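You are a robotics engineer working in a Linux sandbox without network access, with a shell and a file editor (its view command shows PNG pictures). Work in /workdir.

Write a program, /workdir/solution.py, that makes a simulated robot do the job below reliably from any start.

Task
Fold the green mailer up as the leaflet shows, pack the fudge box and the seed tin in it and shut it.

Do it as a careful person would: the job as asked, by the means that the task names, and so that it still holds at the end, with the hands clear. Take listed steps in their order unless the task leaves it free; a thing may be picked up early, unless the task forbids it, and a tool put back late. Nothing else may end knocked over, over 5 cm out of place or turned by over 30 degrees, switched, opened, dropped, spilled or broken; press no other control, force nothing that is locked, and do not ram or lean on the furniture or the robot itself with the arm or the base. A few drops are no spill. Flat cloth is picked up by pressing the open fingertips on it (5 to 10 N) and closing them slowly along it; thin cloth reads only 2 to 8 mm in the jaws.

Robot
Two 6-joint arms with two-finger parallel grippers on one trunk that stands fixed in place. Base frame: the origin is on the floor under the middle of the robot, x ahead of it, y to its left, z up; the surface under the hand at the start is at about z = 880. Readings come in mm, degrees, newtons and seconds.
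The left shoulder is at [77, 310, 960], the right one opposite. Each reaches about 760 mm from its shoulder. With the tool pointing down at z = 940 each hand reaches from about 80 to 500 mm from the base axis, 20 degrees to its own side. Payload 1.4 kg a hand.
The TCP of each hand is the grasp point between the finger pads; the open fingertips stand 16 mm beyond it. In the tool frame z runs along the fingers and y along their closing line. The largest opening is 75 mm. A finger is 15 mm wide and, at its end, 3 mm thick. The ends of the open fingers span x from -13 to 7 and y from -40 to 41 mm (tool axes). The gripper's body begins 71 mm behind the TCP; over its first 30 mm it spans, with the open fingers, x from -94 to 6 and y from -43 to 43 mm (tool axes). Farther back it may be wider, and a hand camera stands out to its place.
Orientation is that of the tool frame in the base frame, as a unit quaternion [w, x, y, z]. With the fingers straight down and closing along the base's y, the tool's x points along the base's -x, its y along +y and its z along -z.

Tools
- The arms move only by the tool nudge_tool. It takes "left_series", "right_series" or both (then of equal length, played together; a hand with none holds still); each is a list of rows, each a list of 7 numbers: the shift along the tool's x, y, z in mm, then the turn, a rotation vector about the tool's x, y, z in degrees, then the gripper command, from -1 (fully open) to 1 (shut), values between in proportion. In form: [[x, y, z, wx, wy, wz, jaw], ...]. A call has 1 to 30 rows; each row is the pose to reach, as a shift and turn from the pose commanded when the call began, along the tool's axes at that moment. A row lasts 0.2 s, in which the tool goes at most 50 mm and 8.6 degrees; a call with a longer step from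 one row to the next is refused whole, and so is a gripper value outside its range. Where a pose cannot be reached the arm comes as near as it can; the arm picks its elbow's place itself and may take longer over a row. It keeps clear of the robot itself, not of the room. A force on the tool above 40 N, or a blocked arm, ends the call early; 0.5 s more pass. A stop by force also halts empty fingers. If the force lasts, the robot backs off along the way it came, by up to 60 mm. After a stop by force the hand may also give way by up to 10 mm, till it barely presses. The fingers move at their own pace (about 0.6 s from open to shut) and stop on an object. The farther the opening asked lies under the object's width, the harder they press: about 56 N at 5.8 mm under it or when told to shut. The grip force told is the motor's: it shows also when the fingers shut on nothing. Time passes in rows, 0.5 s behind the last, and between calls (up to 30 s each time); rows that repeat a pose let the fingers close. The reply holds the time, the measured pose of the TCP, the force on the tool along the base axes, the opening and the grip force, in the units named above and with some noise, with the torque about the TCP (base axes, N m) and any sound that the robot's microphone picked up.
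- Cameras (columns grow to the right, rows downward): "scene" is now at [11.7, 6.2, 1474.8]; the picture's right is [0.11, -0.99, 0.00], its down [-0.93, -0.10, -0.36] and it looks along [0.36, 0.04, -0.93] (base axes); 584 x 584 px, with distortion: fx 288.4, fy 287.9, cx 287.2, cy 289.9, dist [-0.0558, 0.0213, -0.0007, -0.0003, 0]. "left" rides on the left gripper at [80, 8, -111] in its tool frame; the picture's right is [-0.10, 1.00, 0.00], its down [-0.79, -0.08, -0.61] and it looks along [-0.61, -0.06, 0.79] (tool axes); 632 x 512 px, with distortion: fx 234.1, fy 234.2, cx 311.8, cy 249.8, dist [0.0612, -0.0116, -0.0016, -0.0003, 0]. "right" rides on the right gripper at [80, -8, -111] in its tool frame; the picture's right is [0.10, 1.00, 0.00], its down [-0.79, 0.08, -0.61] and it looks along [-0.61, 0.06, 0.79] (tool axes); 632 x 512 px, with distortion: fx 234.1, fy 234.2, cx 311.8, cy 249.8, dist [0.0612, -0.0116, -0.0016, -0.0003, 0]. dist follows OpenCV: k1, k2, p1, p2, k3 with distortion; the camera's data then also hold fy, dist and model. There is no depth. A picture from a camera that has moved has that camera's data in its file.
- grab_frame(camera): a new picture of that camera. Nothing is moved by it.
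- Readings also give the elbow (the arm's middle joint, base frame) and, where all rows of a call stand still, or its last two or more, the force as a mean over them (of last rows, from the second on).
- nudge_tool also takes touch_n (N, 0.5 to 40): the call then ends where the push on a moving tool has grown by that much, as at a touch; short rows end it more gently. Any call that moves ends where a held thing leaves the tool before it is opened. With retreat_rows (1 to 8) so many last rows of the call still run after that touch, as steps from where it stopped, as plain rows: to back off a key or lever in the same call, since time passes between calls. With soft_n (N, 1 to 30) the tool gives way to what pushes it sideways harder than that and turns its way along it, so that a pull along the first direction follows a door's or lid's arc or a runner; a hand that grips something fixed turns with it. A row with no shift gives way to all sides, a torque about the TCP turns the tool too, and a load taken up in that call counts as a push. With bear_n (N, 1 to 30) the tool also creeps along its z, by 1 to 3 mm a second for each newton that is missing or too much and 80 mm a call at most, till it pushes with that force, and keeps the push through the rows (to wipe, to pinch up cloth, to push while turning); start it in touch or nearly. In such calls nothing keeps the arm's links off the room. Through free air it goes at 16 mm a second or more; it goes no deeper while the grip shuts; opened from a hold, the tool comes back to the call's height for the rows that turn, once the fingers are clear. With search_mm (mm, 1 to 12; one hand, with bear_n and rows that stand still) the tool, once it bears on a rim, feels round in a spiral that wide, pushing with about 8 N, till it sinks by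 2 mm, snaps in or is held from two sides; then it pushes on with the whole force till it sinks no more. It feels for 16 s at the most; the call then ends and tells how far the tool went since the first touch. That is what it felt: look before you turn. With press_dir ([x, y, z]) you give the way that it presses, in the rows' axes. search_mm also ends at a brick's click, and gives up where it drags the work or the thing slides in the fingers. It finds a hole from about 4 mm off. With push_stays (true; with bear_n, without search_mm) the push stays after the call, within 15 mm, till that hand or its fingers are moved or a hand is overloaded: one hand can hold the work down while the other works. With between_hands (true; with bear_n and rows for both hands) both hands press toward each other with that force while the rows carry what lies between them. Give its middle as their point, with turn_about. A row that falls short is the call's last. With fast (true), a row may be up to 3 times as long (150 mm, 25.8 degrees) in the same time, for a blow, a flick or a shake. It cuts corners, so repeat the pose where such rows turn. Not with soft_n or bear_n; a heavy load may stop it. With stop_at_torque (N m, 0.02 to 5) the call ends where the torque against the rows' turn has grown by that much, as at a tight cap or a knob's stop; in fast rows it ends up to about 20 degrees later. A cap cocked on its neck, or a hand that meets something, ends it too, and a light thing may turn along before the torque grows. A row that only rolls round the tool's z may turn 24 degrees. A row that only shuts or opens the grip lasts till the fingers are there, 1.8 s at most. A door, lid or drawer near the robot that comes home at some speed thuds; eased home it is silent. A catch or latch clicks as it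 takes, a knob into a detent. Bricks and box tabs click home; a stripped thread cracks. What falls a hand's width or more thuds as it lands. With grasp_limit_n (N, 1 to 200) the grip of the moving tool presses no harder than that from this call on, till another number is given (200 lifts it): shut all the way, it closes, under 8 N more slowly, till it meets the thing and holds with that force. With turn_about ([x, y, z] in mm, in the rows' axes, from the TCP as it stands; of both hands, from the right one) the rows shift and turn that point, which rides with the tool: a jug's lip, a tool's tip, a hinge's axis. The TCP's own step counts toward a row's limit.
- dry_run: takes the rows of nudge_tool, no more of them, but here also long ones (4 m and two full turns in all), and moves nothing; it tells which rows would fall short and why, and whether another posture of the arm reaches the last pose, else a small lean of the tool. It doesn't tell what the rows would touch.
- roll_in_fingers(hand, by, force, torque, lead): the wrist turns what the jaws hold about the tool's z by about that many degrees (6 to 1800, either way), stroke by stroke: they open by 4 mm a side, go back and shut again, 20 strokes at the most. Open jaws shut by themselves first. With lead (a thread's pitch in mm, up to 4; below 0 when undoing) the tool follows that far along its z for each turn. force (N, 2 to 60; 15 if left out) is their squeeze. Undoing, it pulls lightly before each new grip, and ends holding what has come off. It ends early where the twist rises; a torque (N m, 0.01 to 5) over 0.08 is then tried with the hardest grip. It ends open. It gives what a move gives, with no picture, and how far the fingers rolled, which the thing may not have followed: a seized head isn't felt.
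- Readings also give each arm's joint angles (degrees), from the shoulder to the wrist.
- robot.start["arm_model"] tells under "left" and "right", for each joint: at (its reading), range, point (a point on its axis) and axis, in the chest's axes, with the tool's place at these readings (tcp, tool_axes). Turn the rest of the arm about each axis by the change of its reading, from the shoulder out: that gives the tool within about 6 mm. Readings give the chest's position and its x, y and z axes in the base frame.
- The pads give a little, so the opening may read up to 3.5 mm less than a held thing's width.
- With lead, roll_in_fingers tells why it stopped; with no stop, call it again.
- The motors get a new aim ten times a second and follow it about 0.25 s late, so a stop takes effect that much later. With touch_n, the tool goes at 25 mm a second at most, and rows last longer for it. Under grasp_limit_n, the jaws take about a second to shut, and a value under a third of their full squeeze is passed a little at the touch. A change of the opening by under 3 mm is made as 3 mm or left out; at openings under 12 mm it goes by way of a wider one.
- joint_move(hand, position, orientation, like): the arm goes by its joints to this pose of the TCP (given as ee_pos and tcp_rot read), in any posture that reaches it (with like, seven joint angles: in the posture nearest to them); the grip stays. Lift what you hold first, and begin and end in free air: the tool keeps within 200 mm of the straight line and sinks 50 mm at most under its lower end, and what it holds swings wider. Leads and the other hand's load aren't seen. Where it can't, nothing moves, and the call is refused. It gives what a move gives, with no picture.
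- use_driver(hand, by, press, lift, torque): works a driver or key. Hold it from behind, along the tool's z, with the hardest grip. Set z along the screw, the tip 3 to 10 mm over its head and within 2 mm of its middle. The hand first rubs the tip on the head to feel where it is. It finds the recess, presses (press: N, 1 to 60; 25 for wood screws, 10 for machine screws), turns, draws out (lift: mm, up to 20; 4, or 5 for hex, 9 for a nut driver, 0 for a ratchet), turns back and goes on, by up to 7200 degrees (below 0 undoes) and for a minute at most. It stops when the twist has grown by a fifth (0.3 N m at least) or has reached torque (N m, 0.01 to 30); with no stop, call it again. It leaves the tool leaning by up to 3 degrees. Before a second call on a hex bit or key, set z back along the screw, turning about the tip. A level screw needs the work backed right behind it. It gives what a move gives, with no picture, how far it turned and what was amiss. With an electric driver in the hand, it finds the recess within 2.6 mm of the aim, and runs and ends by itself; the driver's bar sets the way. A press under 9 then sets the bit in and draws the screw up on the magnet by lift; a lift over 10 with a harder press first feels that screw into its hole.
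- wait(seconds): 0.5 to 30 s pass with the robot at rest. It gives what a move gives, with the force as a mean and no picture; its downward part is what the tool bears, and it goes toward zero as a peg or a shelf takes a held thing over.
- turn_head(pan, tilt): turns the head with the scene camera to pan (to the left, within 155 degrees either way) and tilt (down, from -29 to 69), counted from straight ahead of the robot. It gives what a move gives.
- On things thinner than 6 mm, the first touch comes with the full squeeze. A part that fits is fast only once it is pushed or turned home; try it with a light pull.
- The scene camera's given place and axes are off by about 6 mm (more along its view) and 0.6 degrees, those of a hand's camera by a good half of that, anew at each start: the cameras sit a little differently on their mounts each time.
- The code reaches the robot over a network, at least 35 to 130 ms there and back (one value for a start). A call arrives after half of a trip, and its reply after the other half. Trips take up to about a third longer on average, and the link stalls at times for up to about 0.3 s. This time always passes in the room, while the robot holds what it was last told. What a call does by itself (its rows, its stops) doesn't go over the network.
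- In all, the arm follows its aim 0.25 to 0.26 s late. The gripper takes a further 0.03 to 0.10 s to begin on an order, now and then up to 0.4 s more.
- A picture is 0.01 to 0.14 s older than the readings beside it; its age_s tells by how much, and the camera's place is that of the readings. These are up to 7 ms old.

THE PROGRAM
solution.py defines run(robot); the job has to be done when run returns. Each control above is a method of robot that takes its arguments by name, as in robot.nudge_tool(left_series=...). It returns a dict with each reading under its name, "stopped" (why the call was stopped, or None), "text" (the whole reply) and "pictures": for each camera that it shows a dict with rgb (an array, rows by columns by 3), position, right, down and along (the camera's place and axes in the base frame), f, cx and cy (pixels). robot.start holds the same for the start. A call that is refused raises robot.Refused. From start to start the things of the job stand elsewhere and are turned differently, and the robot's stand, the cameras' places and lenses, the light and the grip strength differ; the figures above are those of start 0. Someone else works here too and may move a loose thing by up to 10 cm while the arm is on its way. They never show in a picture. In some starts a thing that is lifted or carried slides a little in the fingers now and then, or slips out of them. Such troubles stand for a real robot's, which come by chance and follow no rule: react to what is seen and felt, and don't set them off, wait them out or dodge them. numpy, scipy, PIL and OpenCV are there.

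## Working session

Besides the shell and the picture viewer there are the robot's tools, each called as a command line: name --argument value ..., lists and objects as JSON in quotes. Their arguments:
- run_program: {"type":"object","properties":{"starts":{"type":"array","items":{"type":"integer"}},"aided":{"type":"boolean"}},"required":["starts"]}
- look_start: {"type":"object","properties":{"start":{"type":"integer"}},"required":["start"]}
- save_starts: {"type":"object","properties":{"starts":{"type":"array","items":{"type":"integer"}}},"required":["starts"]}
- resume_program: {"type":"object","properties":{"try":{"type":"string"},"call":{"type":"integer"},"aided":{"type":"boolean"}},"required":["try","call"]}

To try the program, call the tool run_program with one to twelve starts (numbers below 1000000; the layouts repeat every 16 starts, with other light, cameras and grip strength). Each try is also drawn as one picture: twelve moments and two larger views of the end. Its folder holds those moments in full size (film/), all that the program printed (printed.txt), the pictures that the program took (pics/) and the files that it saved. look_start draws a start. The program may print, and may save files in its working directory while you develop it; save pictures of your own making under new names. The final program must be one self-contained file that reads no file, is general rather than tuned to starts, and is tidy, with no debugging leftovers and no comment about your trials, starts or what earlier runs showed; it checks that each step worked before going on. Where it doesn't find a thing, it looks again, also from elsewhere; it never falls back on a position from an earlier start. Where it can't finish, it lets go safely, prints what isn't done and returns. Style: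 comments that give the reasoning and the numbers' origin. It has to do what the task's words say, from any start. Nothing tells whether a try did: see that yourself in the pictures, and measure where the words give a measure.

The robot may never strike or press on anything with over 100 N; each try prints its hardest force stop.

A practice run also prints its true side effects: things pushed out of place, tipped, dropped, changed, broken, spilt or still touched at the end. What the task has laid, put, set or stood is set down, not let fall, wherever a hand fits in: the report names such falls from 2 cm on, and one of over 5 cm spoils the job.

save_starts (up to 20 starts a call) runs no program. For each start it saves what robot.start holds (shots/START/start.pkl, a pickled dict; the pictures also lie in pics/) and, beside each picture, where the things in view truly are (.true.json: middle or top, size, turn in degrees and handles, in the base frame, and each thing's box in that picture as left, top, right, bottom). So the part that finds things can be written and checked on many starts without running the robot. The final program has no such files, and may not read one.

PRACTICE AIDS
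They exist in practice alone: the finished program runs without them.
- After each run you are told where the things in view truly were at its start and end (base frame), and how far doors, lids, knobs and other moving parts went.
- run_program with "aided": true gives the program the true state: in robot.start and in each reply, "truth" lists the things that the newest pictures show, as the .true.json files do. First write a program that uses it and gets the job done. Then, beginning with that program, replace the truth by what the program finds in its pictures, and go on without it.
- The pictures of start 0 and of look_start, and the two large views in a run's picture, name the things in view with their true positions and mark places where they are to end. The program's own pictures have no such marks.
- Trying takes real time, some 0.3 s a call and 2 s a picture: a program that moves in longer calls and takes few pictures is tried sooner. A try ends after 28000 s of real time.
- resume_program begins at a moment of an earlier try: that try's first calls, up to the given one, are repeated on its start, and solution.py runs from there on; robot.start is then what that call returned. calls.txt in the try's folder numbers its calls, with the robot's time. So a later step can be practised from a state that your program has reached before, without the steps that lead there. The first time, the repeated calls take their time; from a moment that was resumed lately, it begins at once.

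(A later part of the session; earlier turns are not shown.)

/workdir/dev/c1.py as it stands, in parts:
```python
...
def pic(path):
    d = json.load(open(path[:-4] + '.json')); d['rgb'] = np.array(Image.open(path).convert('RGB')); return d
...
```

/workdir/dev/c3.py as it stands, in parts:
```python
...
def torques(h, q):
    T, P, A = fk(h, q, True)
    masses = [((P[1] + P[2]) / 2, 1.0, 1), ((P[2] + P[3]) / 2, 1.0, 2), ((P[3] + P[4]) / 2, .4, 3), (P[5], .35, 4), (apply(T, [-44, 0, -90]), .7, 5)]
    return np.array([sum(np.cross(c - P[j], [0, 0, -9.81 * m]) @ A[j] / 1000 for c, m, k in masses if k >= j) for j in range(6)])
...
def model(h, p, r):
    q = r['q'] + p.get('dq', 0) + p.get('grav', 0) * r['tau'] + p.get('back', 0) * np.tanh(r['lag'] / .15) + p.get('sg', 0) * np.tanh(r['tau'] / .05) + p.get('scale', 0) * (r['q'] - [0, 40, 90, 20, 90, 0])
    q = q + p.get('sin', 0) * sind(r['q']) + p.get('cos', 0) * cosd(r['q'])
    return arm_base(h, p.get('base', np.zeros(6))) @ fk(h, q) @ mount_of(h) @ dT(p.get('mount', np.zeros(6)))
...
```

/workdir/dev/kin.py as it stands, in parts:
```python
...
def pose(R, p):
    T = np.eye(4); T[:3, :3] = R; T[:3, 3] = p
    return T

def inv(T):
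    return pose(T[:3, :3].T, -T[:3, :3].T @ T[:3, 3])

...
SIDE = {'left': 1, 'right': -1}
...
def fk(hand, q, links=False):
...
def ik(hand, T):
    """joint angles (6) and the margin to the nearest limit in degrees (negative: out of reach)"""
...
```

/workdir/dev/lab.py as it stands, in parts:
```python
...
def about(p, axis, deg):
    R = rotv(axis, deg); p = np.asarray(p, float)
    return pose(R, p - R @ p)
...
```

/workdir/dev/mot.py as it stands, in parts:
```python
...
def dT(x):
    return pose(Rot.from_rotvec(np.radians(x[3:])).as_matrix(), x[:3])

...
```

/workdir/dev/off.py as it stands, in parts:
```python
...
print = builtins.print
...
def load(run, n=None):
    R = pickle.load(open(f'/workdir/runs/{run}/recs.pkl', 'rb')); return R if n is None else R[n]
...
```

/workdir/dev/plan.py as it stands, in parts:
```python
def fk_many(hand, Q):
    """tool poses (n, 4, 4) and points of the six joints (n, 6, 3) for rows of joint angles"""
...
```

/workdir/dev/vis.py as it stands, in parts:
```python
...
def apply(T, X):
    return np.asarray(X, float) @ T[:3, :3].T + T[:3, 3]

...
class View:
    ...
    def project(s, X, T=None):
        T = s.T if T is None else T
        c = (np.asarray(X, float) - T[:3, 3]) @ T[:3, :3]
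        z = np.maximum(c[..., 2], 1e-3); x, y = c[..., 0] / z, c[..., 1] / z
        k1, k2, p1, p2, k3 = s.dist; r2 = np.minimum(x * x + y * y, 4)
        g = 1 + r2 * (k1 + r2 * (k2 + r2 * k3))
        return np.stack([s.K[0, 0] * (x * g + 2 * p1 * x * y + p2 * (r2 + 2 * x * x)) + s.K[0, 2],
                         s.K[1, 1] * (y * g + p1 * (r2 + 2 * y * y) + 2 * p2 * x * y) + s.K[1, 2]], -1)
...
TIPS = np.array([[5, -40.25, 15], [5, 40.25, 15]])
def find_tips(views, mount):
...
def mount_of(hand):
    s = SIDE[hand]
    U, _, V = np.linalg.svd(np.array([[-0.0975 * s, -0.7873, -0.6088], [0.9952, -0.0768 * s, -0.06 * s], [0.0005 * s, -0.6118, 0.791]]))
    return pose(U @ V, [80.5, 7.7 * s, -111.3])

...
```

```bash
cd /workdir/dev; for f in 27 28 29 30 31 32 33 34 35 36; do echo "--- e$f"; tail -n +2 e$f.py | cut -c1-360; done; for r in 032 033 034 035; do ./lg ../runs/${r}_start0 | cut -c1-230 | tail -22; done
```

```text
--- e27
def run(robot):
    b = Bot(robot); M = mailer(b); h = 'right'; W = Wall(h, M)
    for I, O, F in (((55, 38), (110, 22), (0, -1)), ((72, 17), (111, 13), (0, 0))):
        b.go(**{h: [W.jaws(I, O, F)]}, step=12); b.say(f'roll {I}', M, [h])
    for k in range(4):
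        b.go(**{h: [W.one((99 + k, 11), -2, w=30)]}, hold=1); b.say('open', M, [h])
        b.go(**{h: [W.one((101 + k, 11), 0, w=0)]}, hold=4); b.say('squeezed', M, [h]); print('   ', b.r['right_ft_torque'], b.r['right_finger_force'])
        if b.r['right_width'] < 12: break
    b.snap(h)
    b.go(**{h: [W.one((105, 11), 0, w=0)]}, hold=1); b.say('centred', M, [h])
    b.go(**{h: [W.one((100, 14), 0, w=40)]}, hold=3); b.say('opened', M, [h]); b.snap(h)
--- e28
def run(robot):
    b = Bot(robot); M = mailer(b); h = 'right'; W = Wall(h, M)
    b.go(**{h: [W.one((105, 11), 0, w=0)]}, hold=1, grasp_limit_n=7); b.say('slack', M, [h]); print('   ', b.r['right_finger_force'])
    for F in (10, 20):
        b.go(**{h: [W.one((105, 9), 0, (0, -F), w=0)]}, step=6, hold=1); b.say(f'press {F}', M, [h])
    b.go(**{h: [W.one((105, 9), 0, w=0)]}, step=8, grasp_limit_n=200); b.say('eased', M, [h])
    b.go(**{h: [W.one((104, 11), 0, w=40)]}, hold=3); b.say('opened', M, [h]); b.snap(h)
--- e29
def run(robot):
    b = Bot(robot); M = mailer(b); W = Wall('right', M); A = b.at('left')
    b.go(right=[W.one((105, 25), 0, w=40), W.one((105, 25), 0, w=0)], left=[(A, J(35))] * 3 + [back(A, 50)], hold=1, step=25); b.say('holding', M)
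    b.go(right=[W.one((105, 25), 0, (0, -6), w=0)], left=[Side('left', M)([190, 0, 90], (25, 25, -60))], step=40); M = mailer(b)
    ears(b, 'left', M, bw=86); M = mailer(b)
    raise_side(b, 'left', M, 8, 6, 8, 0)
    if b.ang['left outer wall'] < 60: return
    roll_over(b, 'left', mailer(b)); b.snap('scene'); b.say('seen', M, [])
--- e30
def run(robot):
    b = Bot(robot); M = mailer(b); A = b.at('left'); B = b.at('right')
    b.go(left=[back(A, 30), M @ pose(np.eye(3), [0, -40, 0]) @ inv(M) @ back(A, 70)], step=20); b.say('left out', M)
    travel(b, 'left', PARK['left']); M = mailer(b); N = flat_pose(385, 55, -90, 740); B = N @ inv(M) @ B
    b.go(right=[lift(B, 3), B], step=15, hold=1); b.say('moved', N)
    b.go(right=[(B, J(35))] * 3 + [back(B, 45)], step=20); b.say('right out', N)
    travel(b, 'right', PARK['right']); b.snap('scene'); b.say('parked', N, []); M = mailer(b)
    pack(b, 'right', M, 'fudge box', -34)
    pack(b, 'right', mailer(b), 'seed tin', 38)
    travel(b, 'right', PARK['right']); b.snap('scene'); b.say('parked', M, [])
--- e31
def run(robot):
    b = Bot(robot); M = mailer(b)
    pack(b, 'right', M, 'fudge box', -34)
    pack(b, 'right', mailer(b), 'seed tin', 38)
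    travel(b, 'right', PARK['right']); b.snap('scene'); b.say('parked', M, [])
--- e32
def run(robot):
    b = Bot(robot); M = mailer(b); L = Side('left', M); R = Side('right', M)
    pinch_flap(b, 'left', M); fork(b, 'right', M); b.snap('scene')
    A = b.aim('left'); b.go(left=[(A, J(40))] * 2 + [back(A, 55)], step=25); b.say('flap free', M)
    M = mailer(b); L = Side('left', M); o = (55, 10, 0)
    travel(b, 'left', (L(onflap(45, 0, -25, 42, 7), o), 1))
    b.go(left=[L(onflap(45, 0, f, 42, 7), o) for f in range(0, 146, 18)], step=16, hold=3); b.say('flap', M); b.snap('scene')
    b.go(left=[L(onflap(45, 0, f, 42, 7), o) for f in (120, 95, 70)] + [L(onflap(90, 0, 50, 42, 7), o)], step=16, hold=3); b.say('flap off', M); b.snap('scene')
    B = b.aim('right'); b.go(right=[(B, J(62))] * 3 + [R(onlid(110, 62, 8), FORK['right']), R(onlid(150, 62, 0), FORK['right'])], step=16, hold=2); b.say('wing off', M)
    b.snap('scene'); b.say('seen', M, [])
--- e33
def run(robot):
    b = Bot(robot); M = mailer(b); o = (10, 30, 180); ob = (-50, -20, -100)
    S = P('right', M, [65, 71, 40], ob)
    travel(b, 'right', (P('right', M, [100, 90, 70], ob), 1)); b.go(right=[P('right', M, [65, 82, 40], ob), S]); b.say('backstop', M, ['right'])
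    G = lambda l, f, off=4, F=0: P('left', M, onflap(45, l, f, 38, off), o, F * (onflap(0, l, f, 0, 0) - onflap(0, l, f, 0, 1)))
    travel(b, 'left', (G(0, 61, 30), 1))
    for l, f, F in ((0, 61, 0), (30, 72, 1), (52, 95, 3), (60, 106, 4), (68, 108, 4), (73, 104, 3)):
        b.go(left=[G(l, f, 4, F)] if l != 30 else [G(15, 65), G(l, f, 4, F)], right=[P('right', M, [65, 71, 40], ob, [0, -F * .8, 0])], step=12); b.say(f'close {l} {f}', M)
        if l in (52, 68): b.snap('scene'); b.say('seen', M, [])
--- e34
def run(robot):
    b = Bot(robot); M = mailer(b); H = Side('left', M); lu = 27
    travel(b, 'right', P('right', M, [190, 20, 110], (-35, 20, 0)))
    travel(b, 'left', on_corner(H, 0, 61, lu, 68, 22))
    def do(label, way, **k):
        b.go(left=way, step=12, **k); b.say(label, M, ['left'])
    do('on top', [on_corner(H, 0, 61, lu, 68, 2, [0, -1, -5])])
    do('lid 25', [on_corner(H, l, 61, lu, 68, 0, [0, -2, -F]) for l, F in ((8, 7), (16, 6), (25, 5))])
    do('lid 50', [on_corner(H, l, 61, lu, 68, 1, [0, -1, -F]) for l, F in ((37, 4), (50, 3))])
    do('straddle', [straddle(H, 56, 61, lu)])
    do('squeeze 85', [straddle(H, 58, 73, lu), straddle(H, 58, 85, lu)], hold=1)
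    do('squeeze 108', [straddle(H, 59, 97, lu), straddle(H, 60, 108, lu)], hold=1); b.snap('right')
    do('lid 66', [straddle(H, 66, 108, lu)], hold=1)
    do('lid 73', [straddle(H, 73, 108, lu)], hold=1); b.snap('right')
--- e35
def run(robot):
    b = Bot(robot); M = mailer(b); H = Side('left', M); lu = 27; ob = (-50, -15, -100)
    S = lambda F, v=71: P('right', M, [25, v, 42], ob, [0, -F, 0])
    travel(b, 'right', (P('right', M, [60, 95, 75], ob), 1)); b.go(right=[S(0, 84), S(0)]); b.say('backstop', M)
    def do(label, way, F, **k):
        b.go(left=[(push('left', T, M[:3, :3] @ [0, F, 0]), j) for T, j in way], right=[S(F)], step=12, **k); b.say(label, M)
    do('squeeze 85', [straddle(H, 52, 85, lu)], 2, hold=1)
    do('squeeze 108', [straddle(H, 55, 97, lu), straddle(H, 57, 109, lu)], 4, hold=1); b.snap('right')
    do('lid 66', [straddle(H, 66, 109, lu)], 4, hold=1)
    do('lid 73', [straddle(H, 73, 108, lu)], 3, hold=1); b.snap('right')
--- e36
def run(robot):
    b = Bot(robot); M = mailer(b); H = Side('left', M); lu = 27
    def do(label, way, **k):
        b.go(left=way, step=8, **k); b.say(label, M, ['left'])
    do('lid 76', [on_lid(H, 74, 25, lu, 50), on_lid(H, 77, 10, lu, 50)], hold=1)
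    do('lid 84', [on_lid(H, 84, 0, lu, 50)], hold=1)
    do('lid 90', [on_lid(H, 90, -8, lu, 50, F=[0, 0, -3])], hold=1)
    do('press', [on_lid(H, 91, -8, lu, 50, F=[0, 0, -10])], hold=6); b.snap('right')
    do('up', [on_lid(H, 90, -8, lu, 50, off=o) for o in (0, 8, 25, 60)], hold=2)
    travel(b, 'right', PARK['right']); b.snap('scene'); b.say('seen', M, [])
    b.call('wait', seconds=3); b.snap('scene'); b.say('seen', M, [])
../runs/032_start0
[198 276.1] ear r:[64.7 60.5 34.7] d[-3.2  0.6  0.7] F[ 2 -2  2] w0.0 M[391, 113, 741] -91.0 0 BW=63.9 FW=88.1 LBE=70.2 LFE=75.9 RBE=150.2
[199 278.8] released r:[191.7 -20.1  45.8] d[-1.7  0.1 -0.8] F[ 0 -2  1] w0.0 M[391, 113, 742] -91.0 0 BW=63.9 FW=88.1 LBE=70.2 LFE=75.9 RBE=80.7
[200 283.2] ear r:[ 65.8 -49.9  26.6] d[-4.9 -6.3  1.7] F[1 5 0] w0.0 M[390, 112, 742] -91.0 0 BW=63.9 FW=88.1 LBE=70.2 LFE=75.9 RBE=80.6 RFE=157.2
[201 284.8] released r:[191.1 -19.9  43.6] d[-1.1 -0.1  1.4] F[-1  2 -1] w0.0 M[390, 112, 742] -91.0 0 BW=63.9 FW=88.1 LBE=70.2 LFE=75.9 RBE=80.6 RFE=85.5
[203 288.0] rolled l:[-80.6 -71.2  35.3] d[-0.1 -0.4  0.4] F[-2  1  7] w2.2 r:[266.7 -17.7  28.8] d[-1.7  2.7 -0.8] F[1 1 2] w0.0 M[390, 114, 761] -91.0 10 BW=63.9 FW=78.2 LBE=70.0 LFE=75.7 LOW=10.4 RFE=85.5
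[205 291.5] side up r:[ 97.8 -16.2 113.6] d[-2.4  1.   0.7] F[ 4 -3  1] w0.0 M[390, 112, 742] -91.0 0 FW=77.9 LBE=70.0 LFE=75.7 RBE=91.7 RFE=91.1 RIW=6.7 RWT=7.6
[206 292.7] half r:[ 93.3 -13.8  82.4] d[ 1.3 -1.8 -4.2] F[1 2 4] w63.1 M[390, 112, 741] -91.0 0 FW=91.7 LBE=70.0 LFE=75.7 RBE=95.1 RIW=16.2 RWT=29.0
[207 294.1] let go l:[-105.2  -71.5   87.7] d[0.2 0.5 2.3] F[ 0  1 -2] w40.1 r:[ 93.3 -13.9  82.2] d[ 1.2 -1.7 -4. ] F[1 1 4] w63.1 M[390, 113, 741] -91.0 0 BW=64.0 FW=87.4 LBE=70.0 LFE=75.7 RBE=95.2 RIW=15.3 RWT=29.1
   near l 6 rack/wing L:-6@5 finger/back ear L:0@5
[209 298.1] ear pinched l:[-121.3   48.3   58.7] d[1.2 0.3 0.5] F[-1 -5  0] w2.0 r:[ 94.6 -14.4  81.5] d[ 1.  -1.3 -3.3] F[2 0 3] w63.1 M[390, 115, 742] -93.0 0 FW=87.3 LBE=71.8 LFE=75.6 LLW=13.4 RBE=94.9 RIW=14.8 RWT=28.0
   near l 10 finger/back ear L:-1@2 finger/front ear L:0@8
[210 300.7] upright l:[-121.4   23.5   42.1] d[ -1.3 -12.1  -6.1] F[-3 -1  4] w2.0 r:[ 94.8 -14.7  81.2] d[ 0.8 -0.9 -3. ] F[1 1 4] w63.1 M[390, 116, 741] -93.0 0 LBE=72.9 LFE=75.6 LLW=13.4 RIW=14.0 RWT=28.4
[211 300.7] seen M[390, 116, 741] -93.0 0 LBE=72.9 LFE=75.6 LLW=13.4 RIW=14.0 RWT=28.4
[212 302.0] roll (60, 76) r:[ 85.7 -12.4  59.9] d[ 3.5 -4.  -4.2] F[ 3 -2  3] w60.2 M[390, 116, 741] -93.0 0 LBE=72.9 LFE=75.6 LLW=13.4 RIW=15.9 RWT=63.2
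[213 303.3] roll (60, 60) r:[ 85.8 -12.9  46.4] d[ 3.3 -3.6 -3.2] F[ 2 -1  2] w57.1 M[390, 116, 741] -93.0 0 FW=86.2 LBE=72.9 LFE=75.6 LLW=13.4 RIW=14.6 RWT=84.1
[214 304.6] roll (63, 45) r:[ 86.3 -13.9  36.6] d[ 3.6 -2.6 -4.6] F[ 3 -2  4] w51.3 M[390, 116, 741] -93.0 0 FW=86.0 LBE=72.9 LFE=75.6 LLW=13.4 RIW=15.3 RWT=98.7
[215 306.1] roll (80, 26) r:[ 93.7 -14.3  24.6] d[ 2.6 -1.4 -3.2] F[ 4 -3  4] w30.8 M[389, 117, 741] -93.0 0 FW=86.0 LBE=73.3 LFE=75.6 LLW=13.4 RIW=50.6 RWT=99.0
[217 307.6] closed r:[ 97.9 -14.5  23.4] d[ 7.1 -0.5 -3.4] F[ 6 -3  4] w20.9 M[389, 117, 742] -93.0 0 FW=85.8 LBE=73.5 LFE=75.6 LLW=13.4 RIW=65.4 RWT=96.6
[218 308.8] squeezed r:[ 98.  -14.5  23.4] d[ 7.  -0.5 -3.4] F[ 5 -3  4] w20.7 M[389, 117, 742] -93.0 0 FW=85.8 LBE=73.5 LFE=75.6 LLW=13.4 RIW=66.9 RWT=95.4
[220 310.1] opened r:[ 96.4 -14.7  20.9] d[ 3.6 -0.3 -0.9] F[ 4 -3  1] w39.8 M[389, 117, 741] -93.0 0 FW=85.3 LBE=73.5 LFE=75.6 LLW=13.4 RIW=57.8 ROW=88.8 RWT=94.1
../runs/033_start0
[214 304.3] roll (55, 38) r:[ 82.3 -13.7  32.1] d[ 1.7 -2.  -3.3] F[ 4 -2  3] w57.3 M[390, 116, 741] -93.0 0 FW=86.0 LBE=72.9 LFE=75.6 LLW=13.4 RIW=18.0 RWT=99.2
[215 305.4] roll (72, 17) r:[ 89.4 -13.6  17.7] d[ 2.1 -1.4 -2.7] F[-1  1  3] w39.4 M[389, 117, 741] -93.0 0 FW=86.1 LBE=73.5 LFE=75.6 LLW=13.4 RIW=46.5 RWT=99.1
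[216 306.6] open r:[ 95.  -13.5  12.4] d[ 4.  -1.5 -1.4] F[ 4 -3  3] w29.6 M[389, 118, 741] -93.0 0 FW=86.1 LBE=73.7 LFE=75.6 LLW=13.4 RIW=59.7 RWT=99.0
[217 308.2] squeezed r:[102.8 -14.8  12.8] d[-1.8 -0.2 -1.8] F[0 1 3] w8.3 M[389, 119, 741] -93.0 0 FW=84.7 LBE=74.2 LFE=75.6 LLW=13.4 RIW=110.5 RWT=69.5
    [-0.05, 0.03, 0.09] 55.3
[219 309.4] centred r:[103.7 -14.3  12.8] d[ 1.3 -0.7 -1.8] F[-5  4  6] w8.3 M[389, 119, 742] -93.0 0 FW=84.7 LBE=74.1 LFE=75.6 LLW=13.4 RIW=110.8 RWT=69.2
[220 310.8] opened r:[ 99.8 -13.4  14.6] d[ 0.2 -1.6 -0.6] F[ 1 -1  0] w40.5 M[390, 117, 741] -93.0 0 FW=84.4 LBE=73.0 LFE=75.6 LLW=13.4 RIW=87.6 ROW=88.4 RWT=70.8
../runs/034_start0
[220 310.4] slack r:[105.7 -14.3  12.7] d[-0.7 -0.7 -1.7] F[ 3 -3  3] w9.2 M[389, 119, 741] -93.0 0 FW=84.7 LBE=74.1 LFE=75.6 LLW=13.4 RIW=110.3 RWT=69.8
    9.9
   >> ['heard: click, click']
[221 312.3] press 10 r:[107.2 -14.6   6.2] d[ 4.3 -5.5 -5.1] F[1 1 7] w9.4 M[389, 118, 741] -93.0 0 FW=87.6 LBE=74.0 LFE=75.6 LLW=13.4
[222 313.5] press 20 r:[108.8 -16.8  -0.5] d[ 9.4 -8.6 -6.2] F[ 0  1 10] w9.4 M[389, 118, 741] -93.0 0 FW=87.7 LBE=73.8 LFE=75.6 LLW=13.4
[223 314.7] eased r:[107.9 -15.6   5.2] d[-2.9  0.6  3.8] F[-2  2 -4] w8.3 M[388, 116, 743] -93.0 1 FW=87.7 LBE=73.8 LFE=75.6 LLW=13.4
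[224 316.1] opened r:[106.6 -15.8   8.5] d[-2.6  0.8  2.5] F[ 0  0 -1] w40.5 M[390, 114, 742] -92.0 0 FW=87.7 LBE=72.0 LFE=75.6 LLW=13.4
../runs/035_start0
[225 318.3] holding l:[-129.6   -8.2   78.7] d[-0.4 -0.8  2.3] F[ 1  3 -1] w35.0 r:[107.1 -14.   24.3] d[-2.1 -1.   0.7] F[ 1 -2  0] w8.7 M[393, 112, 743] -93.0 1 FW=87.8 LBE=70.3 LFE=75.5 LLW=13.3
[228 326.6] ear l:[-58.   49.9  22.4] d[-0.9  4.3  1.5] F[-1 -3  2] w0.0 M[397, 109, 742] -94.0 0 BW=90.1 FW=87.8 LBE=154.6 LFE=76.0 LLW=12.1
[229 328.4] released l:[-189.5  -19.3   43.4] d[-0.5 -0.7  1.6] F[ 1 -3  1] w0.0 M[397, 109, 742] -94.0 0 FW=87.8 LBE=83.5 LFE=59.5
[230 332.9] ear l:[-59.3 -48.8  17.7] d[ 1.7 -5.1  2.9] F[-3  3 -1] w0.0 M[391, 107, 742] -92.0 0 BW=90.1 FW=87.8 LBE=83.4 LFE=159.8
[231 334.5] released l:[-188.4  -20.    44.4] d[-1.6 -0.   0.6] F[ 3 -3  2] w0.0 M[392, 107, 742] -92.0 0 FW=87.8 LBE=83.4 LFE=87.1
[233 337.5] rolled l:[-265.4  -15.7    4. ] d[0.4 0.7 2. ] F[0 0 1] w0.0 r:[108.9 -16.7  23.3] d[-1.6 -1.1  0.5] F[-2  4  2] w8.7 M[394, 105, 754] -93.0 6 BW=90.0 FW=87.8 L=-2.2
[235 340.7] side up l:[-115.4  -10.2   96.3] d[20.2 -5.4 17.7] F[-10   3  -3] w0.0 M[394, 94, 742] -93.0 0 FW=87.9 LIW=-9.8 LLW=41.4 LOW=84.4 LWT=-7.9
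[236 341.9] half l:[-100.7  -11.7   74.8] d[ 6.5 -4.4  3.4] F[-8  1  4] w62.9 M[394, 93, 742] -93.0 0 FW=87.9 LIW=10.9 LLW=157.6 LWT=22.3 RWT=83.5
[237 343.8] over l:[-87.1 -17.   43.6] d[ 1.9  0.6 -0.1] F[-3 -1  2] w60.2 M[393, 98, 741] -93.0 0 FW=87.9 LIW=11.1 LLW=152.8 LWT=92.6
   near l 7 rack/wing L:-9@6
[238 345.8] down l:[-100.9  -17.1   10.9] d[ 1.9  2.1 -0.9] F[-2 -4  6] w30.3 M[394, 99, 741] -94.0 0 BW=89.3 FW=87.9 LIW=60.5 LWT=99.1
   near l 4 rack/wing L:-3@3
[239 347.2] squeezed l:[-110.   -17.1   11.2] d[ 8.   2.1 -1.2] F[-3  1  8] w8.7 M[394, 98, 741] -94.0 0 FW=87.9 LIW=108.7 LWT=71.5 RWT=83.0
   near l 5 rack/wing L:-1@1
   >> ['heard: click, click']
[240 348.9] pressed l:[-110.3  -17.9    8.4] d[ 3.1 -5.3 -4.7] F[-2 -1 13] w9.4 M[394, 98, 742] -94.0 0 FW=87.9 RWT=83.0
   near l 4 rack/wing L:-1@1
[241 350.2] opened l:[-108.4  -21.    21.4] d[3.4 6.  3.6] F[-1 -2 -3] w30.3 M[396, 101, 741] -94.0 0 FW=87.9
[242 350.2] seen M[396, 101, 741] -94.0 0 FW=87.9
```

```bash
cd /workdir/dev; cat > c6.py <<'EOF'
exec(open('c3.py').read().split("if __name__")[0]); exec(open('c1.py').read().split("if __name__")[0].split('\n', 1)[1])
fits = pickle.load(open('c5.pkl', 'rb')); D = pickle.load(open('c1.pkl', 'rb')); np.set_printoptions(precision=2, linewidth=250)
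tips = {}; crops = []
for (st, h), (p, rows) in fits.items():
    vs = [View(pic(x['f'])) for x in D[st][1] if x['c'] == h and x['tag'] == 'view' and x['r'][h + '_width'] > 70]
    C = mount_of(h) @ dT(p['mount'])
    t = find_tips(vs, mount_of(h)); t2 = find_tips(vs[:4], mount_of(h)); tips[st, h] = t
    w = np.mean([x['r'][h + '_width'] for x in D[st][1] if x['c'] == h and x['tag'] == 'view' and x['r'][h + '_width'] > 70])
    print(st, h[0], round(w, 1), (t - vs[0].project(TIPS, C)).ravel(), (t - t2).ravel(), (t - vs[0].project(TIPS, mount_of(h))).ravel())
    if st in (0, 3, 7):
        m = np.mean([v.rgb for v in vs], 0).astype(np.uint8)[190:290, 225:400]; m = cv2.resize(m, None, fx=3, fy=3, interpolation=cv2.INTER_CUBIC)
        for a in t: cv2.circle(m, tuple(np.round((a - [225, 190]) * 3 + 1).astype(int).tolist()), 2, (255, 0, 255), -1)
        crops.append(m)
pickle.dump(tips, open('c6.pkl', 'wb'))
Image.fromarray(np.vstack([np.hstack(crops[::2]), np.hstack(crops[1::2])])).save('../v/m.png')
qr = np.array([0, 19.5, 79.5, 78.3, 86.6, -15.7])
def err(h, p, q):
    r = dict(q=q, tau=torques(h, q), lag=np.zeros(6)); p = dict(p); p['mount'] = np.zeros(6)
    return (model(h, p, r) @ inv(mount_of(h)))[:3, 3] - fk(h, q)[:3, 3]
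for h in SIDE:
  for q in (qr, [0, 19.5, 79.5, 81, 90, 0], [0, 35, 100, 45, 90, 0]):
    E = np.array([err(h, p, np.array(q, float)) for (st, hh), (p, _) in fits.items() if hh == h]); print(h, q, E.mean(0), E.std(0))
EOF
python3 c6.py
```

```text
0 l 74.8 [-0.08 -0.43 -1.83 -0.9 ] [-0.25  0.   -0.02 -0.25] [-3.43 -3.63 -3.81 -4.48]
0 r 74.9 [ 2.14 -2.55 -0.73 -1.97] [ 0.02  0.   -0.12  0.25] [ 5.29 -1.22  7.78 -0.39]
1 l 74.8 [ 1.24 -1.16 -0.41 -0.59] [ 0.07 -0.25 -0.18  0.  ] [ 1.04 -3.88  0.86 -3.98]
1 r 74.8 [ 0.64 -1.36 -0.61 -1.45] [-0.09  0.    0.04  0.  ] [ 0.14 -3.72  2.77 -3.39]
2 l 74.8 [ 0.53 -0.52 -1.45  0.16] [0.32 1.   0.01 0.25] [ 6.82 -1.63 -0.43 -0.48]
2 r 74.9 [ 1.1  -0.89 -0.49 -0.84] [-0.06  0.    0.06  0.  ] [ 6.43 -0.72  0.98 -1.39]
3 l 74.9 [ 1.48 -1.87 -0.7  -2.06] [ 0.06  0.   -0.09  0.  ] [-3.17 -1.13 -7.57 -0.73]
3 r 74.8 [ 1.53 -0.66  0.32 -0.12] [-0.01 -0.5  -0.    0.25] [ 0.64 -3.97 -0.46 -2.89]
4 l 74.9 [-0.19 -1.52 -2.49 -1.85] [-0.04  0.25 -0.2   0.  ] [-1.3  -3.88 -2.91 -4.48]
4 r 74.9 [ 1.88 -2.67 -0.5  -1.41] [-0.07  0.    0.1   0.5 ] [ 3.6  -2.22  2.84 -1.39]
5 l 75.0 [ 1.32 -2.28 -1.62 -2.08] [ 0.09  0.   -0.12  0.  ] [ 0.34 -2.88 -6.77 -2.23]
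5 r 74.9 [ 1.17 -0.9  -0.15 -1.02] [-0.06  0.   -0.51  0.  ] [ 1.33 -0.22 -0.94 -0.64]
6 l 75.0 [ 1.74 -1.67 -1.18 -0.97] [0.13 0.   0.01 0.25] [ 2.06 -2.63 -0.52 -2.23]
6 r 75.0 [ 1.73 -0.47  0.18  0.34] [-0.18 -0.25  0.13  0.  ] [4.75 3.53 1.18 4.11]
7 l 74.9 [ 0.83 -1.01 -0.46 -1.51] [ 0.12 -0.25 -0.16  0.25] [-0.06 -0.38  4.26 -1.98]
7 r 74.6 [ 1.4  -1.78 -0.89 -1.68] [ 0.18  0.    0.01 -0.25] [-4.34 -3.72 -7.68 -3.14]
8 l 74.9 [ 1.03 -0.17 -1.13  0.04] [-0.17  0.   -0.05  0.  ] [ 8.59 -0.63  6.73 -0.48]
8 r 74.7 [ 0.08 -1.78 -1.43 -2.37] [ 0.1   0.25 -0.33  0.  ] [-0.93 -0.97 -3.22 -1.14]
10 l 74.9 [ 1.98 -0.81 -0.87 -1.41] [ 0.08  0.25 -0.08  0.25] [ 5.24  0.12 -0.91  0.02]
10 r 74.9 [ 1.65 -0.85 -0.37 -0.28] [ 6.22  2.75 -0.02  0.  ] [ 2.27  1.53 -2.72  1.61]
12 l 75.0 [ 0.61 -1.26 -0.75 -1.04] [ 0.02  0.   -0.03  0.  ] [ 1.61 -2.38 -1.31 -1.98]
12 r 74.9 [ 2.41 -1.29  0.17 -0.84] [-0.35  0.    0.08  0.  ] [ 4.24 -1.72  0.02 -1.64]
13 l 75.1 [ 0.59 -1.27 -2.42 -1.56] [-0.08  0.25 -0.2  -0.25] [ 2.67  4.87 -1.59  4.27]
13 r 74.8 [ 1.34 -1.37 -0.43 -0.91] [0.01 0.   0.09 0.  ] [ 0.07 -2.22 -1.8  -1.89]
left [  0.   19.5  79.5  78.3  86.6 -15.7] [-0.37  0.14  0.34] [0.88 0.87 0.62]
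left [0, 19.5, 79.5, 81, 90, 0] [-0.27  0.17  0.59] [0.85 0.91 0.9 ]
left [0, 35, 100, 45, 90, 0] [0.64 0.13 1.05] [1.18 1.09 1.11]
right [  0.   19.5  79.5  78.3  86.6 -15.7] [-2.1  -0.17 -0.09] [2.95 1.28 0.85]
right [0, 19.5, 79.5, 81, 90, 0] [-1.77 -0.06 -0.27] [3.12 1.32 0.67]
right [0, 35, 100, 45, 90, 0] [-0.84 -0.69  0.  ] [2.8  1.18 0.69]
```

View /workdir/v/m.png

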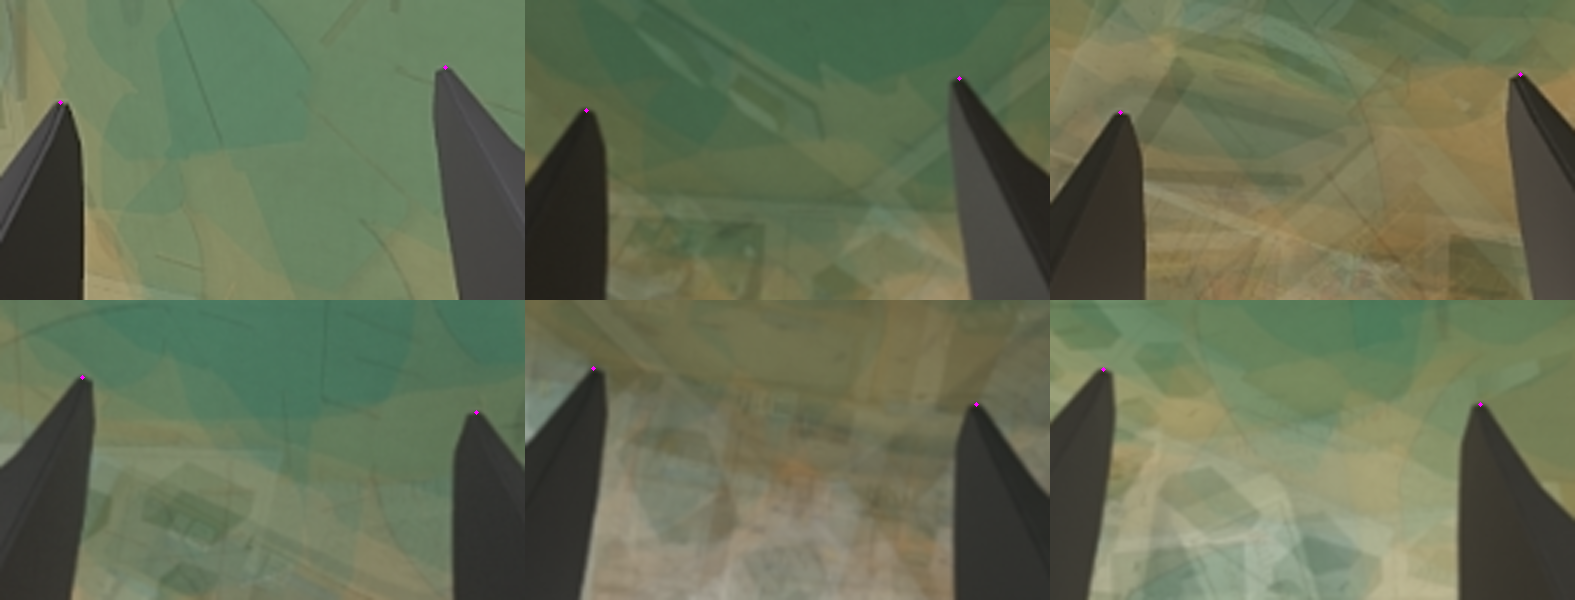

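```bash
cd /workdir/dev; cat > c7.py <<'EOF'
exec(open('off.py').read())
fits = pickle.load(open('c5.pkl', 'rb')); data = pickle.load(open('c2.pkl', 'rb')); tips = pickle.load(open('c6.pkl', 'rb')); D = pickle.load(open('c1.pkl', 'rb'))
np.set_printoptions(precision=2, linewidth=250)
class V0(View):
    def __init__(s, K, dist): s.K, s.dist = K, dist
QR = np.array([0, 20, 80, 80, 90, 0.])
def tau(h, Q):
    T, P = fk_many(h, Q); out = []
    for q in Q:
        T, P, A = fk(h, q, True); out.append((np.cross(apply(T, [-44, 0, -110]) - P, [0, 0, -1e-3]) * A).sum(1))
    return np.array(out)
def sixes(T): return np.hstack([T[:, :3, 3], np.degrees(Rot.from_matrix(T[:, :3, :3]).as_rotvec())])
def tools(h, c, g, Q, TAU):
    T = fk_many(h, np.vstack([Q + c[:6] + g[:6] * TAU + g[6:12], QR + c[:6], QR]))[0]
    shift = c[6:9] + g[12:15] * [1, SIDE[h], 1] - (T[-2, :3, 3] - T[-1, :3, 3])
    B = pose(np.eye(3), shift) @ about(T[-1, :3, 3], c[9:12] + [0, g[15], 1e-9], np.linalg.norm(c[9:12] + [0, g[15], 0]))
    return B @ T[:-2]
SIG = np.array([.6, .6, .6, 2.5, 1.3, 1.8, 2.5, 2.5, 1.5, .2, .25, .15, 2, 2, 3.2, .25, .25, .2])
NU = np.diag([.5, .5, .5, .1, .1, .1]) ** 2
class Hand:
    def __init__(s, key, rows):
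        s.key, s.h = key, key[1]; s.Q = np.array([r['q'] for r in rows]); s.TAU = tau(s.h, s.Q); s.Ti = np.array([inv(r['T']) for r in rows]); s.T = np.array([r['T'] for r in rows])
        s.W = np.array([np.linalg.cholesky(np.linalg.inv(r['C'] + NU)).T for r in rows]); x = [x for x in D[key[0]][1] if x['c'] == s.h][0]; s.v = V0(x['K'], x['dist']); s.m = mount_of(s.h)
    def res(s, c, g, k=slice(None)):
        C = s.m @ dT(c[12:]); e = sixes(s.Ti[k] @ tools(s.h, c, g, s.Q[k], s.TAU[k]) @ C)
        t = (s.v.project([[g[16], -g[17], 15], [g[16], g[17], 15]], C) - tips[s.key]).ravel() / .5
        return np.concatenate([np.einsum('nij,nj->ni', s.W[k], e).ravel(), t, c / SIG])
    def fit(s, g, k=slice(None)): return least_squares(lambda c: s.res(c, g, k), np.zeros(18), x_scale=SIG, loss='soft_l1', f_scale=2).x
    def err(s, c, g):
        C = s.m @ dT(s.c[12:]); return ((s.T @ inv(C) - tools(s.h, c, g, s.Q, s.TAU)) @ [0, 0, 16, 1])[:, :3]
H = [Hand(k, rows) for k, (p, rows) in fits.items()]
if __name__ == '__main__':
    g = np.zeros(18); g[16:] = 5.7, 39.7; free = [1, 2, 3, 4, 7, 8, 9, 12, 13, 14, 15, 16, 17]
    for it in range(3):
        A = np.zeros((len(free),) * 2); bb = np.zeros(len(free)); chi = 0; n = 0
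        for s in H:
            s.c = s.fit(g); r = s.res(s.c, g); chi += r @ r; n += len(r)
            Jc = np.array([(s.res(s.c + 1e-4 * e, g) - r) / 1e-4 for e in np.eye(18)]).T; Jg = np.array([(s.res(s.c, g + 1e-4 * np.eye(18)[i]) - r) / 1e-4 for i in free]).T
            Jg = Jg - Jc @ np.linalg.lstsq(Jc, Jg, rcond=None)[0]; A += Jg.T @ Jg; bb += Jg.T @ r
        print('chi', chi / n); g[free] -= np.linalg.solve(A, bb); print(g); 
    print('sd', np.sqrt(np.diag(np.linalg.inv(A))))
    for s in H: s.c = s.fit(g)
    print('mean', np.mean([s.c for s in H], 0)); print('std', np.std([s.c for s in H], 0))
    e = np.vstack([s.err(s.c, g) for s in H]); print('all views', e.std(0), np.percentile(np.linalg.norm(e, axis=1), [50, 90, 99]))
    rng = np.random.default_rng(0)
    for k in (2, 3, 4, 6):
        E = []
        for s in H:
            for rep in range(2):
                p = rng.permutation(len(s.Q)); c = s.fit(g, p[:k]); E.append(((tools(s.h, c, g, s.Q, s.TAU) - tools(s.h, s.c, g, s.Q, s.TAU)) @ [0, 0, 16, 1])[p[k:], :3])
        e = np.vstack(E); print(k, e.std(0), np.percentile(np.linalg.norm(e, axis=1), [50, 90, 99]))
    for s in H:
        rows = [x for x in D[s.key[0]][1] if x['c'] == s.h and x['tag'] == 'touch']
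        if rows:
            Q = np.array([ik(s.h, x['told'] @ inv(s.m))[0] for x in rows]); print(s.key, (tools(s.h, s.c, g, Q, tau(s.h, Q)) @ [0, 0, 16, 1])[:, 2] - 742.9, [(x['T'] @ inv(s.m @ dT(s.c[12:])) @ [0, 0, 16, 1])[2].round(1) - 742.9 for x in rows], [x['r'][s.h + '_force'][2] for x in rows])
    pickle.dump((g, {s.key: s.c for s in H}), open('c7.pkl', 'wb'))
EOF
time python3 c7.py | sed -E 's/np.float64\(([-0-9.]{1,5})[0-9]*\)/\1/g'
```

```text
chi 1.0779512356060552
[ 0.    1.07  0.54  4.5   6.2   0.    0.    0.15  0.28  0.54  0.    0.    2.78  0.12  3.93 -1.1   5.92 39.44]
chi 0.7423536713009153
[ 0.    1.07  0.54  4.51  6.23  0.    0.    0.16  0.28  0.55  0.    0.    2.77  0.13  4.   -1.1   5.93 39.43]
chi 0.7423427998376885
[ 0.    1.07  0.54  4.51  6.23  0.    0.    0.16  0.28  0.55  0.    0.    2.77  0.13  4.   -1.1   5.93 39.43]
sd [0.15 0.27 0.34 0.69 0.17 0.15 0.49 2.16 0.52 1.   0.07 0.11 0.06]
mean [ 0.03 -0.   -0.01 -0.16  0.06  0.37  0.01 -0.11  0.01 -0.02 -0.   -0.01 -0.36 -0.3  -0.43 -0.15  0.01  0.  ]
std [0.53 0.24 0.37 2.46 1.12 1.88 2.22 0.79 0.56 0.14 0.14 0.03 1.93 1.1  3.16 0.2  0.18 0.16]
all views [0.71 0.97 0.65] [1.02 1.87 4.1 ]
2 [0.75 0.88 0.69] [1.11 2.04 3.07]
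3 [0.63 0.6  0.55] [0.82 1.51 2.8 ]
4 [0.49 0.51 0.51] [0.76 1.26 1.9 ]
6 [0.32 0.35 0.32] [0.48 0.87 1.26]
(0, 'left') [-0.54  3.17] [-0.79, 3.0] [2.1, 4.3]
(0, 'right') [1.4  4.21] [0.800, 3.800] [0.9, 3.7]
(1, 'left') [-0.14  3.06] [-0.79, 3.300] [1.1, 3.2]
(1, 'right') [-0.05  3.27] [-0.69, 3.800] [1.4, 0.9]
(2, 'left') [0.07 3.21] [-0.10, -11.7] [2.4, 4.3]
(2, 'right') [0.67] [-24.1] [0.8]
(3, 'left') [1.49 3.19] [-0.29, -54.3] [2.9, 2.6]
(3, 'right') [1.37 4.06] [0.800, 3.399] [2.4, 3.0]
(4, 'left') [0.82 3.66] [-0.5, 4.5] [2.2, 2.0]
(5, 'left') [-0.03  3.67] [0.399, 2.800] [3.1, 0.8]
(5, 'right') [0.33 3.87] [-0.79, 3.399] [1.0, 2.3]
(6, 'left') [0.33 4.14] [-0.10, 3.899] [2.5, 1.7]
(6, 'right') [1.18 3.19] [0.0, 6.5] [3.4, 2.1]
(7, 'left') [0.  3.2] [-0.5, 3.5] [0.8, 3.0]
(7, 'right') [0.44 3.2 ] [-0.79, 2.600] [1.4, 2.4]
(8, 'left') [-0.01  2.98] [-0.29, 2.600] [3.0, 2.7]
(8, 'right') [0.09 3.27] [-0.89, 11.39] [2.5, 2.4]
(10, 'left') [0.32 4.05] [0.200, 4.899] [2.5, 2.5]
(10, 'right') [-0.58  3.09] [-1.29, 3.100] [2.8, 2.4]
(12, 'left') [0.62 3.72] [-0.79, -3.5] [3.0, 3.7]
(12, 'right') [-0.23  3.12] [-0.19, 19.5] [3.3, 1.8]
(13, 'left') [-0.34  3.79] [0.0, 3.899] [2.2, 2.5]
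(13, 'right') [3.8] [3.800] [1.0]
real	0m22.919s
user	0m23.071s
sys	0m0.044s
```

```bash
cd /workdir/dev; for opt in "[1, 2, 3, 4, 12, 14, 16, 17]" "[1, 2, 3, 4, 12, 14, 15, 16, 17]"; do sed -e "s/free = \[.*\]$/free = $opt/" -e 's/.2, .25, .15, 2, 2, 3.2/.001, .001, .001, 2, 2, 3.2/' -e 's/for k in (2, 3, 4, 6)/for k in (4,)/' c7.py | sed '/^    for s in H:$/,$d' > c8.py; python3 c8.py | tail -7; done
```

```text
chi 1.3276190865592734
[ 0.    1.29  1.23  4.26 -1.78  0.    0.    0.    0.    0.    0.    0.    0.55  0.    2.71  0.    5.95 39.52]
sd [0.11 0.23 0.32 0.57 0.59 0.39 0.11 0.06]
mean [-0.07 -0.81  0.26  0.21  0.46  0.18  0.05 -0.77  0.04 -0.   -0.   -0.   -0.32 -0.17 -0.78 -0.11  0.02 -0.03]
std [0.58 0.4  0.47 2.49 1.09 1.89 2.57 1.62 0.83 0.   0.   0.   1.91 1.16 3.19 0.21 0.19 0.19]
all views [0.75 1.06 1.04] [1.28 2.53 4.15]
4 [0.59 0.7  0.73] [0.96 1.85 2.72]
chi 0.7915553010964206
[ 0.    1.14  0.65  4.5   6.46  0.    0.    0.    0.    0.    0.    0.   -0.53  0.    2.83 -1.13  5.93 39.42]
sd [0.11 0.23 0.32 0.61 0.59 0.39 0.03 0.11 0.06]
mean [ 0.03  0.15  0.22  0.42  0.06  0.37  0.01 -0.14  0.01 -0.   -0.   -0.   -0.36 -0.31 -0.4  -0.15  0.01  0.  ]
std [0.57 0.21 0.37 2.47 1.1  1.89 2.29 0.91 0.63 0.   0.   0.   1.93 1.08 3.17 0.2  0.18 0.16]
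all views [0.72 0.97 0.7 ] [1.06 1.94 4.04]
4 [0.44 0.5  0.41] [0.63 1.21 1.78]
```

```bash
cd /workdir/dev; for r in 020 021 022 023 024 025 026 027 028 029 030 031; do echo $r $(grep -o -E "^\[[0-9]+ [0-9.]+\] [a-z ]+[0-9]*|BW=[0-9.]+" ../runs/${r}_start0/log.txt | tr '\n' ' ' | sed -E 's/\[([0-9]+) [0-9.]+\]/|\1/g' | cut -c1-520); done; grep -h -E "arc|held|back " ../runs/02[2-3]_start0/log.txt | cut -c1-200 | head -14; tail -n +2 e13.py | cut -c1-250; tail -n +2 e14.py | cut -c1-250
```

```text
020 |130 rolled l |132 in l |134 unrolled l BW=0.7
021 |135 hold l |137 arc 15 |138 arc 28 |139 arc 40 |140 arc 52 |141 arc 62 |142 pinched l |144 drive 80 |145 drive 100 |146 drive 120 |147 drive 138
022 |135 hold l BW=6.5 |137 arc 15 BW=10.9 |138 arc 28 BW=24.6 |139 arc 40 BW=38.7 |140 arc 52 BW=51.5 |141 arc 62 BW=63.3 |142 pinched l BW=70.3 |144 drive 80 BW=85.4 |145 drive 100 BW=95.6 |146 drive 120 BW=103.1 |147 drive 138 BW=100.4
023 |146 drive 95 BW=86.0 |147 drive 100 BW=80.3 |148 drive 120 BW=81.3 |149 drive 138 BW=80.0 |151 held l BW=80.0 |152 back l BW=69.6 |153 open l BW=59.6
024 |156 hold l BW=35.6 |158 arc 80 BW=35.6 |159 arc 100 BW=35.6 |160 arc 120 BW=35.6 |161 arc 130 BW=35.6 |162 arc 138 BW=35.6 |164 held l BW=35.6 |165 back l BW=35.6
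025 |167 under l BW=36.5 |168 arc 55 BW=55.3 |169 arc 80 BW=81.6 |170 arc 100 |171 arc 120 |172 arc 130 |173 arc 138 |175 held l |176 back l BW=76.1
026 |178 behind l BW=76.1 |179 back ear 45 BW=81.8 |180 back ear 90 BW=81.6 |181 back ear 120 BW=81.5 |182 back ear 145 BW=72.6 |184 held l BW=72.6 |185 released l BW=76.6 |186 in front l |187 front ear 45 |188 front ear 90 |189 front ear 120 |190 front ear 145 BW=76.6 |192 held l BW=76.6 |193 released l
027 |197 pinched r BW=75.7 |198 moved l BW=72.3 |199 front ear l BW=72.2 |200 released l BW=72.2 |201 rolled r BW=72.2 |202 in l BW=72.2 |203 unrolled l BW=72.2 |204 side BW=72.2 |205 side BW=72.2 |206 side BW=70.7 |208 roll BW=70.7 |209 roll BW=70.7 |210 roll BW=70.7 |211 roll BW=71.4 |212 roll BW=71.9 |214 closed l BW=72.5 |215 squeezed l BW=73.0 |217 off l BW=73.7
028 |176 held |177 back l |180 pinched r BW=78.6 |181 moved r BW=76.3 |183 ear l BW=75.4 |185 released l |187 ear l BW=75.2 |189 released l |190 rolled l BW=75.2 |192 side up l |193 roll |194 roll BW=73.3 |195 roll BW=73.4 |196 roll BW=73.6
029 |191 ear pinched l BW=75.2 |192 upright l BW=73.3 |194 ear r BW=73.8 |196 released r BW=73.9 |198 ear r BW=73.9 |200 released r BW=73.9 |202 rolled l BW=70.2 |203 under r BW=70.2 |204 side up l BW=81.2 |205 roll BW=81.2 |206 roll BW=81.3 |207 roll BW=81.4 |208 roll BW=81.4 |209 roll BW=81.5 |211 closed r BW=81.5 |212 squeezed r BW=81.6 |214 off r BW=81.6
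030 |176 on wall l BW=138.1 BW=140.1 BW=142.3 |179 seen BW=142.3 |180 back l |183 pinched r BW=77.3 |184 moved r BW=74.9 |186 ear l BW=75.8 |188 released l |190 ear l BW=75.7 |192 released l |193 rolled l BW=75.7 |195 side up l |196 roll |197 roll BW=70.5 |198 roll BW=70.7
031 |195 pinched l BW=75.1 |198 ear r BW=73.2 |199 released r BW=73.2 |200 ear r BW=73.2 |201 released r BW=73.2 |203 rolled l BW=73.2 |205 side up r |206 half r |207 let go l BW=73.2 |209 ear pinched l BW=74.3 |210 upright l BW=77.5 |211 seen BW=77.5 |212 roll |213 roll |214 roll |215 roll |217 closed r |218 squeezed r |220 opened r
[137 181.3] arc 15 l:[-116.2  196.9   62.9] d[ 3.3 -3.4  8.9] F[-4  6 -5] w30.3 M[349, 118, 742] -87.0 0 BW=10.9 FW=83.4 LFE=-0.8 LLW=27.2 LOW=0.3 L=6.1 RBE=1.2 RFE=-0.7 ROW=0.7
[138 182.5] arc 28 l:[-116.4  173.1   93.5] d[ 3.7 -5.   9.1] F[-1  5 -5] w30.3 M[349, 118, 742] -87.0 0 BW=24.6 FW=83.4 LFE=-0.8 LLW=29.7 LOW=0.3 L=9.4 RBE=1.2 RFE=-0.7 ROW=0.7
[139 183.7] arc 40 l:[-117.2  146.   115. ] d[ 4.4 -3.7  7.1] F[ 0  0 -3] w30.3 M[349, 118, 742] -87.0 0 BW=38.7 FW=83.4 LFE=-0.8 LLW=32.5 LOW=0.3 L=9.4 RBE=1.2 RFE=-0.7 ROW=0.7
[140 184.9] arc 52 l:[-117.4  116.7  129.6] d[ 4.5 -5.   5.2] F[-2  4 -2] w30.3 M[349, 118, 742] -87.0 0 BW=51.5 FW=83.4 LFE=-0.8 LLW=36.9 LOW=0.3 L=9.3 RBE=1.2 RFE=-0.7 ROW=0.7
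[141 185.9] arc 62 l:[-117.5   88.8  136.1] d[ 4.5 -4.5  3.7] F[-3  5 -1] w30.3 M[349, 118, 742] -87.0 0 BW=63.3 FW=83.4 LFE=-0.8 LLW=38.8 LOW=0.3 L=8.9 RFE=-0.7 ROW=0.7
[151 198.2] held l:[-129.9   64.9  127.6] d[ -0.1 -51.7 -22.2] F[-7  4 21] w2.2 M[352, 115, 741] -89.0 0 BW=80.0 FW=83.3 LFE=-0.8 LLW=28.2 LOW=0.4 L=6.6 RFE=-0.7 ROW=0.5 RWT=1.1
[152 200.2] back l:[-128.5  104.3  134.8] d[ 8.8 -7.6  7.3] F[-3  0 -1] w2.0 M[352, 115, 742] -89.0 0 BW=69.6 FW=83.3 LFE=-0.8 LLW=28.4 LOW=0.4 L=-0.5 RFE=-0.7 ROW=0.5 RWT=1.1
def run(robot):
    b = Bot(robot); rng = np.random.default_rng(0); out = []
    def rand(h, lo, hi, lean):
        while True:
            z = rotv([*rng.normal(size=2), 0], rng.uniform(0, lean)) @ -Z
            T = ftip(tool(z, np.array([*rng.normal(size=2), 0])), rng.uniform(lo, hi))
            if ik(h, T)[1] > 8: return T
    def shift(T, d): return pose(np.eye(3), d) @ T
    def dry(ways):
        k = {}
        for h, w in ways.items():
            q0, q1 = ik(h, b.cmd[h])[0], ik(h, w[0])[0]
            ways[h] = w = [fk(h, q0 + (q1 - q0) * t) for t in (.25, .5, .75)] + w
            A = inv(b.cmd[h]); k[h + '_series'] = [[*map(float, (A @ T)[:3, 3]), *map(float, rvec((A @ T)[:3, :3])), 1.] for T in w]
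        try: r = robot.dry_run(**k)
        except robot.Refused as e: r = dict(text='REFUSED ' + str(e))
        out.append((ways, r['text'], [k for k in r])); pickle.dump(out, open('dry.pkl', 'wb'))
    for i in range(70):
        T = rand('right', [380, -300, 742], [400, 100, 830], 45)
        w = [shift(T, [-12 * k, 0, 0]) for k in range(22)]
        dry({'right': [T for T in w if ik('right', T)[1] > 1]})
    for i in range(130):
        A = rand('left', [330, 230, 742], [520, 260, 900], 55); B = rand('right', [330, -130, 742], [480, -100, 900], 55)
        if A[1, 2] > 0.3 or B[1, 2] < -0.3: continue
        w = [(shift(A, [0, -8 * k, 0]), shift(B, [0, 6 * k, 0])) for k in range(26)]
        w = [p for p in w if ik('left', p[0])[1] > 1 and ik('right', p[1])[1] > 1]
        dry({'left': [p[0] for p in w], 'right': [p[1] for p in w]})
    print(time.time() - b.t0)
def run(robot):
    b = Bot(robot); M = mailer(b); W = Frame(M); b.cmd['right'] = b.reading('right')
    zr = [-0.5, 0, -1]; say = lambda l: b.say(l, M, ['right'])
    def arc(a, off, r=54): return W('right', [60, -64 - r * cosd(a) - off * sind(a), r * sind(a) - off * cosd(a)], zr, U)
    zl = [0.8, 0, -1]
    b.go(left=[W('left', [16, 38, 10], [0.7, -0.3, -1], -U), W('left', [-70, 20, 10], zl, -U), W('left', [-70, 20, 1], zl, -U, F=[0, 0, -18])], right=[arc(55, 4)])
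    for top, hold in ((160, 0), (160, 5)):
        b.go(right=[arc(a, 4 - (a - 55) / 8) for a in range(55, top + 1, 10)], step=25); say('folded')
        if hold: b.call('wait', seconds=hold); say('held')
        b.go(right=[arc(a, 4) for a in range(top - 10, 54, -15)], step=25); say('released')
    b.go(right=[arc(70, 4, 80), arc(115, 0, 80), arc(115, 0)], step=25)
    for low in (55, 20):
        b.go(right=[arc(a, -4 - (100 - a) / 8) for a in range(100, low - 1, -10)], step=25); say('opened')
        b.go(right=[arc(a, -4) for a in range(low + 15, 116, 15)], step=25); say('released')
```

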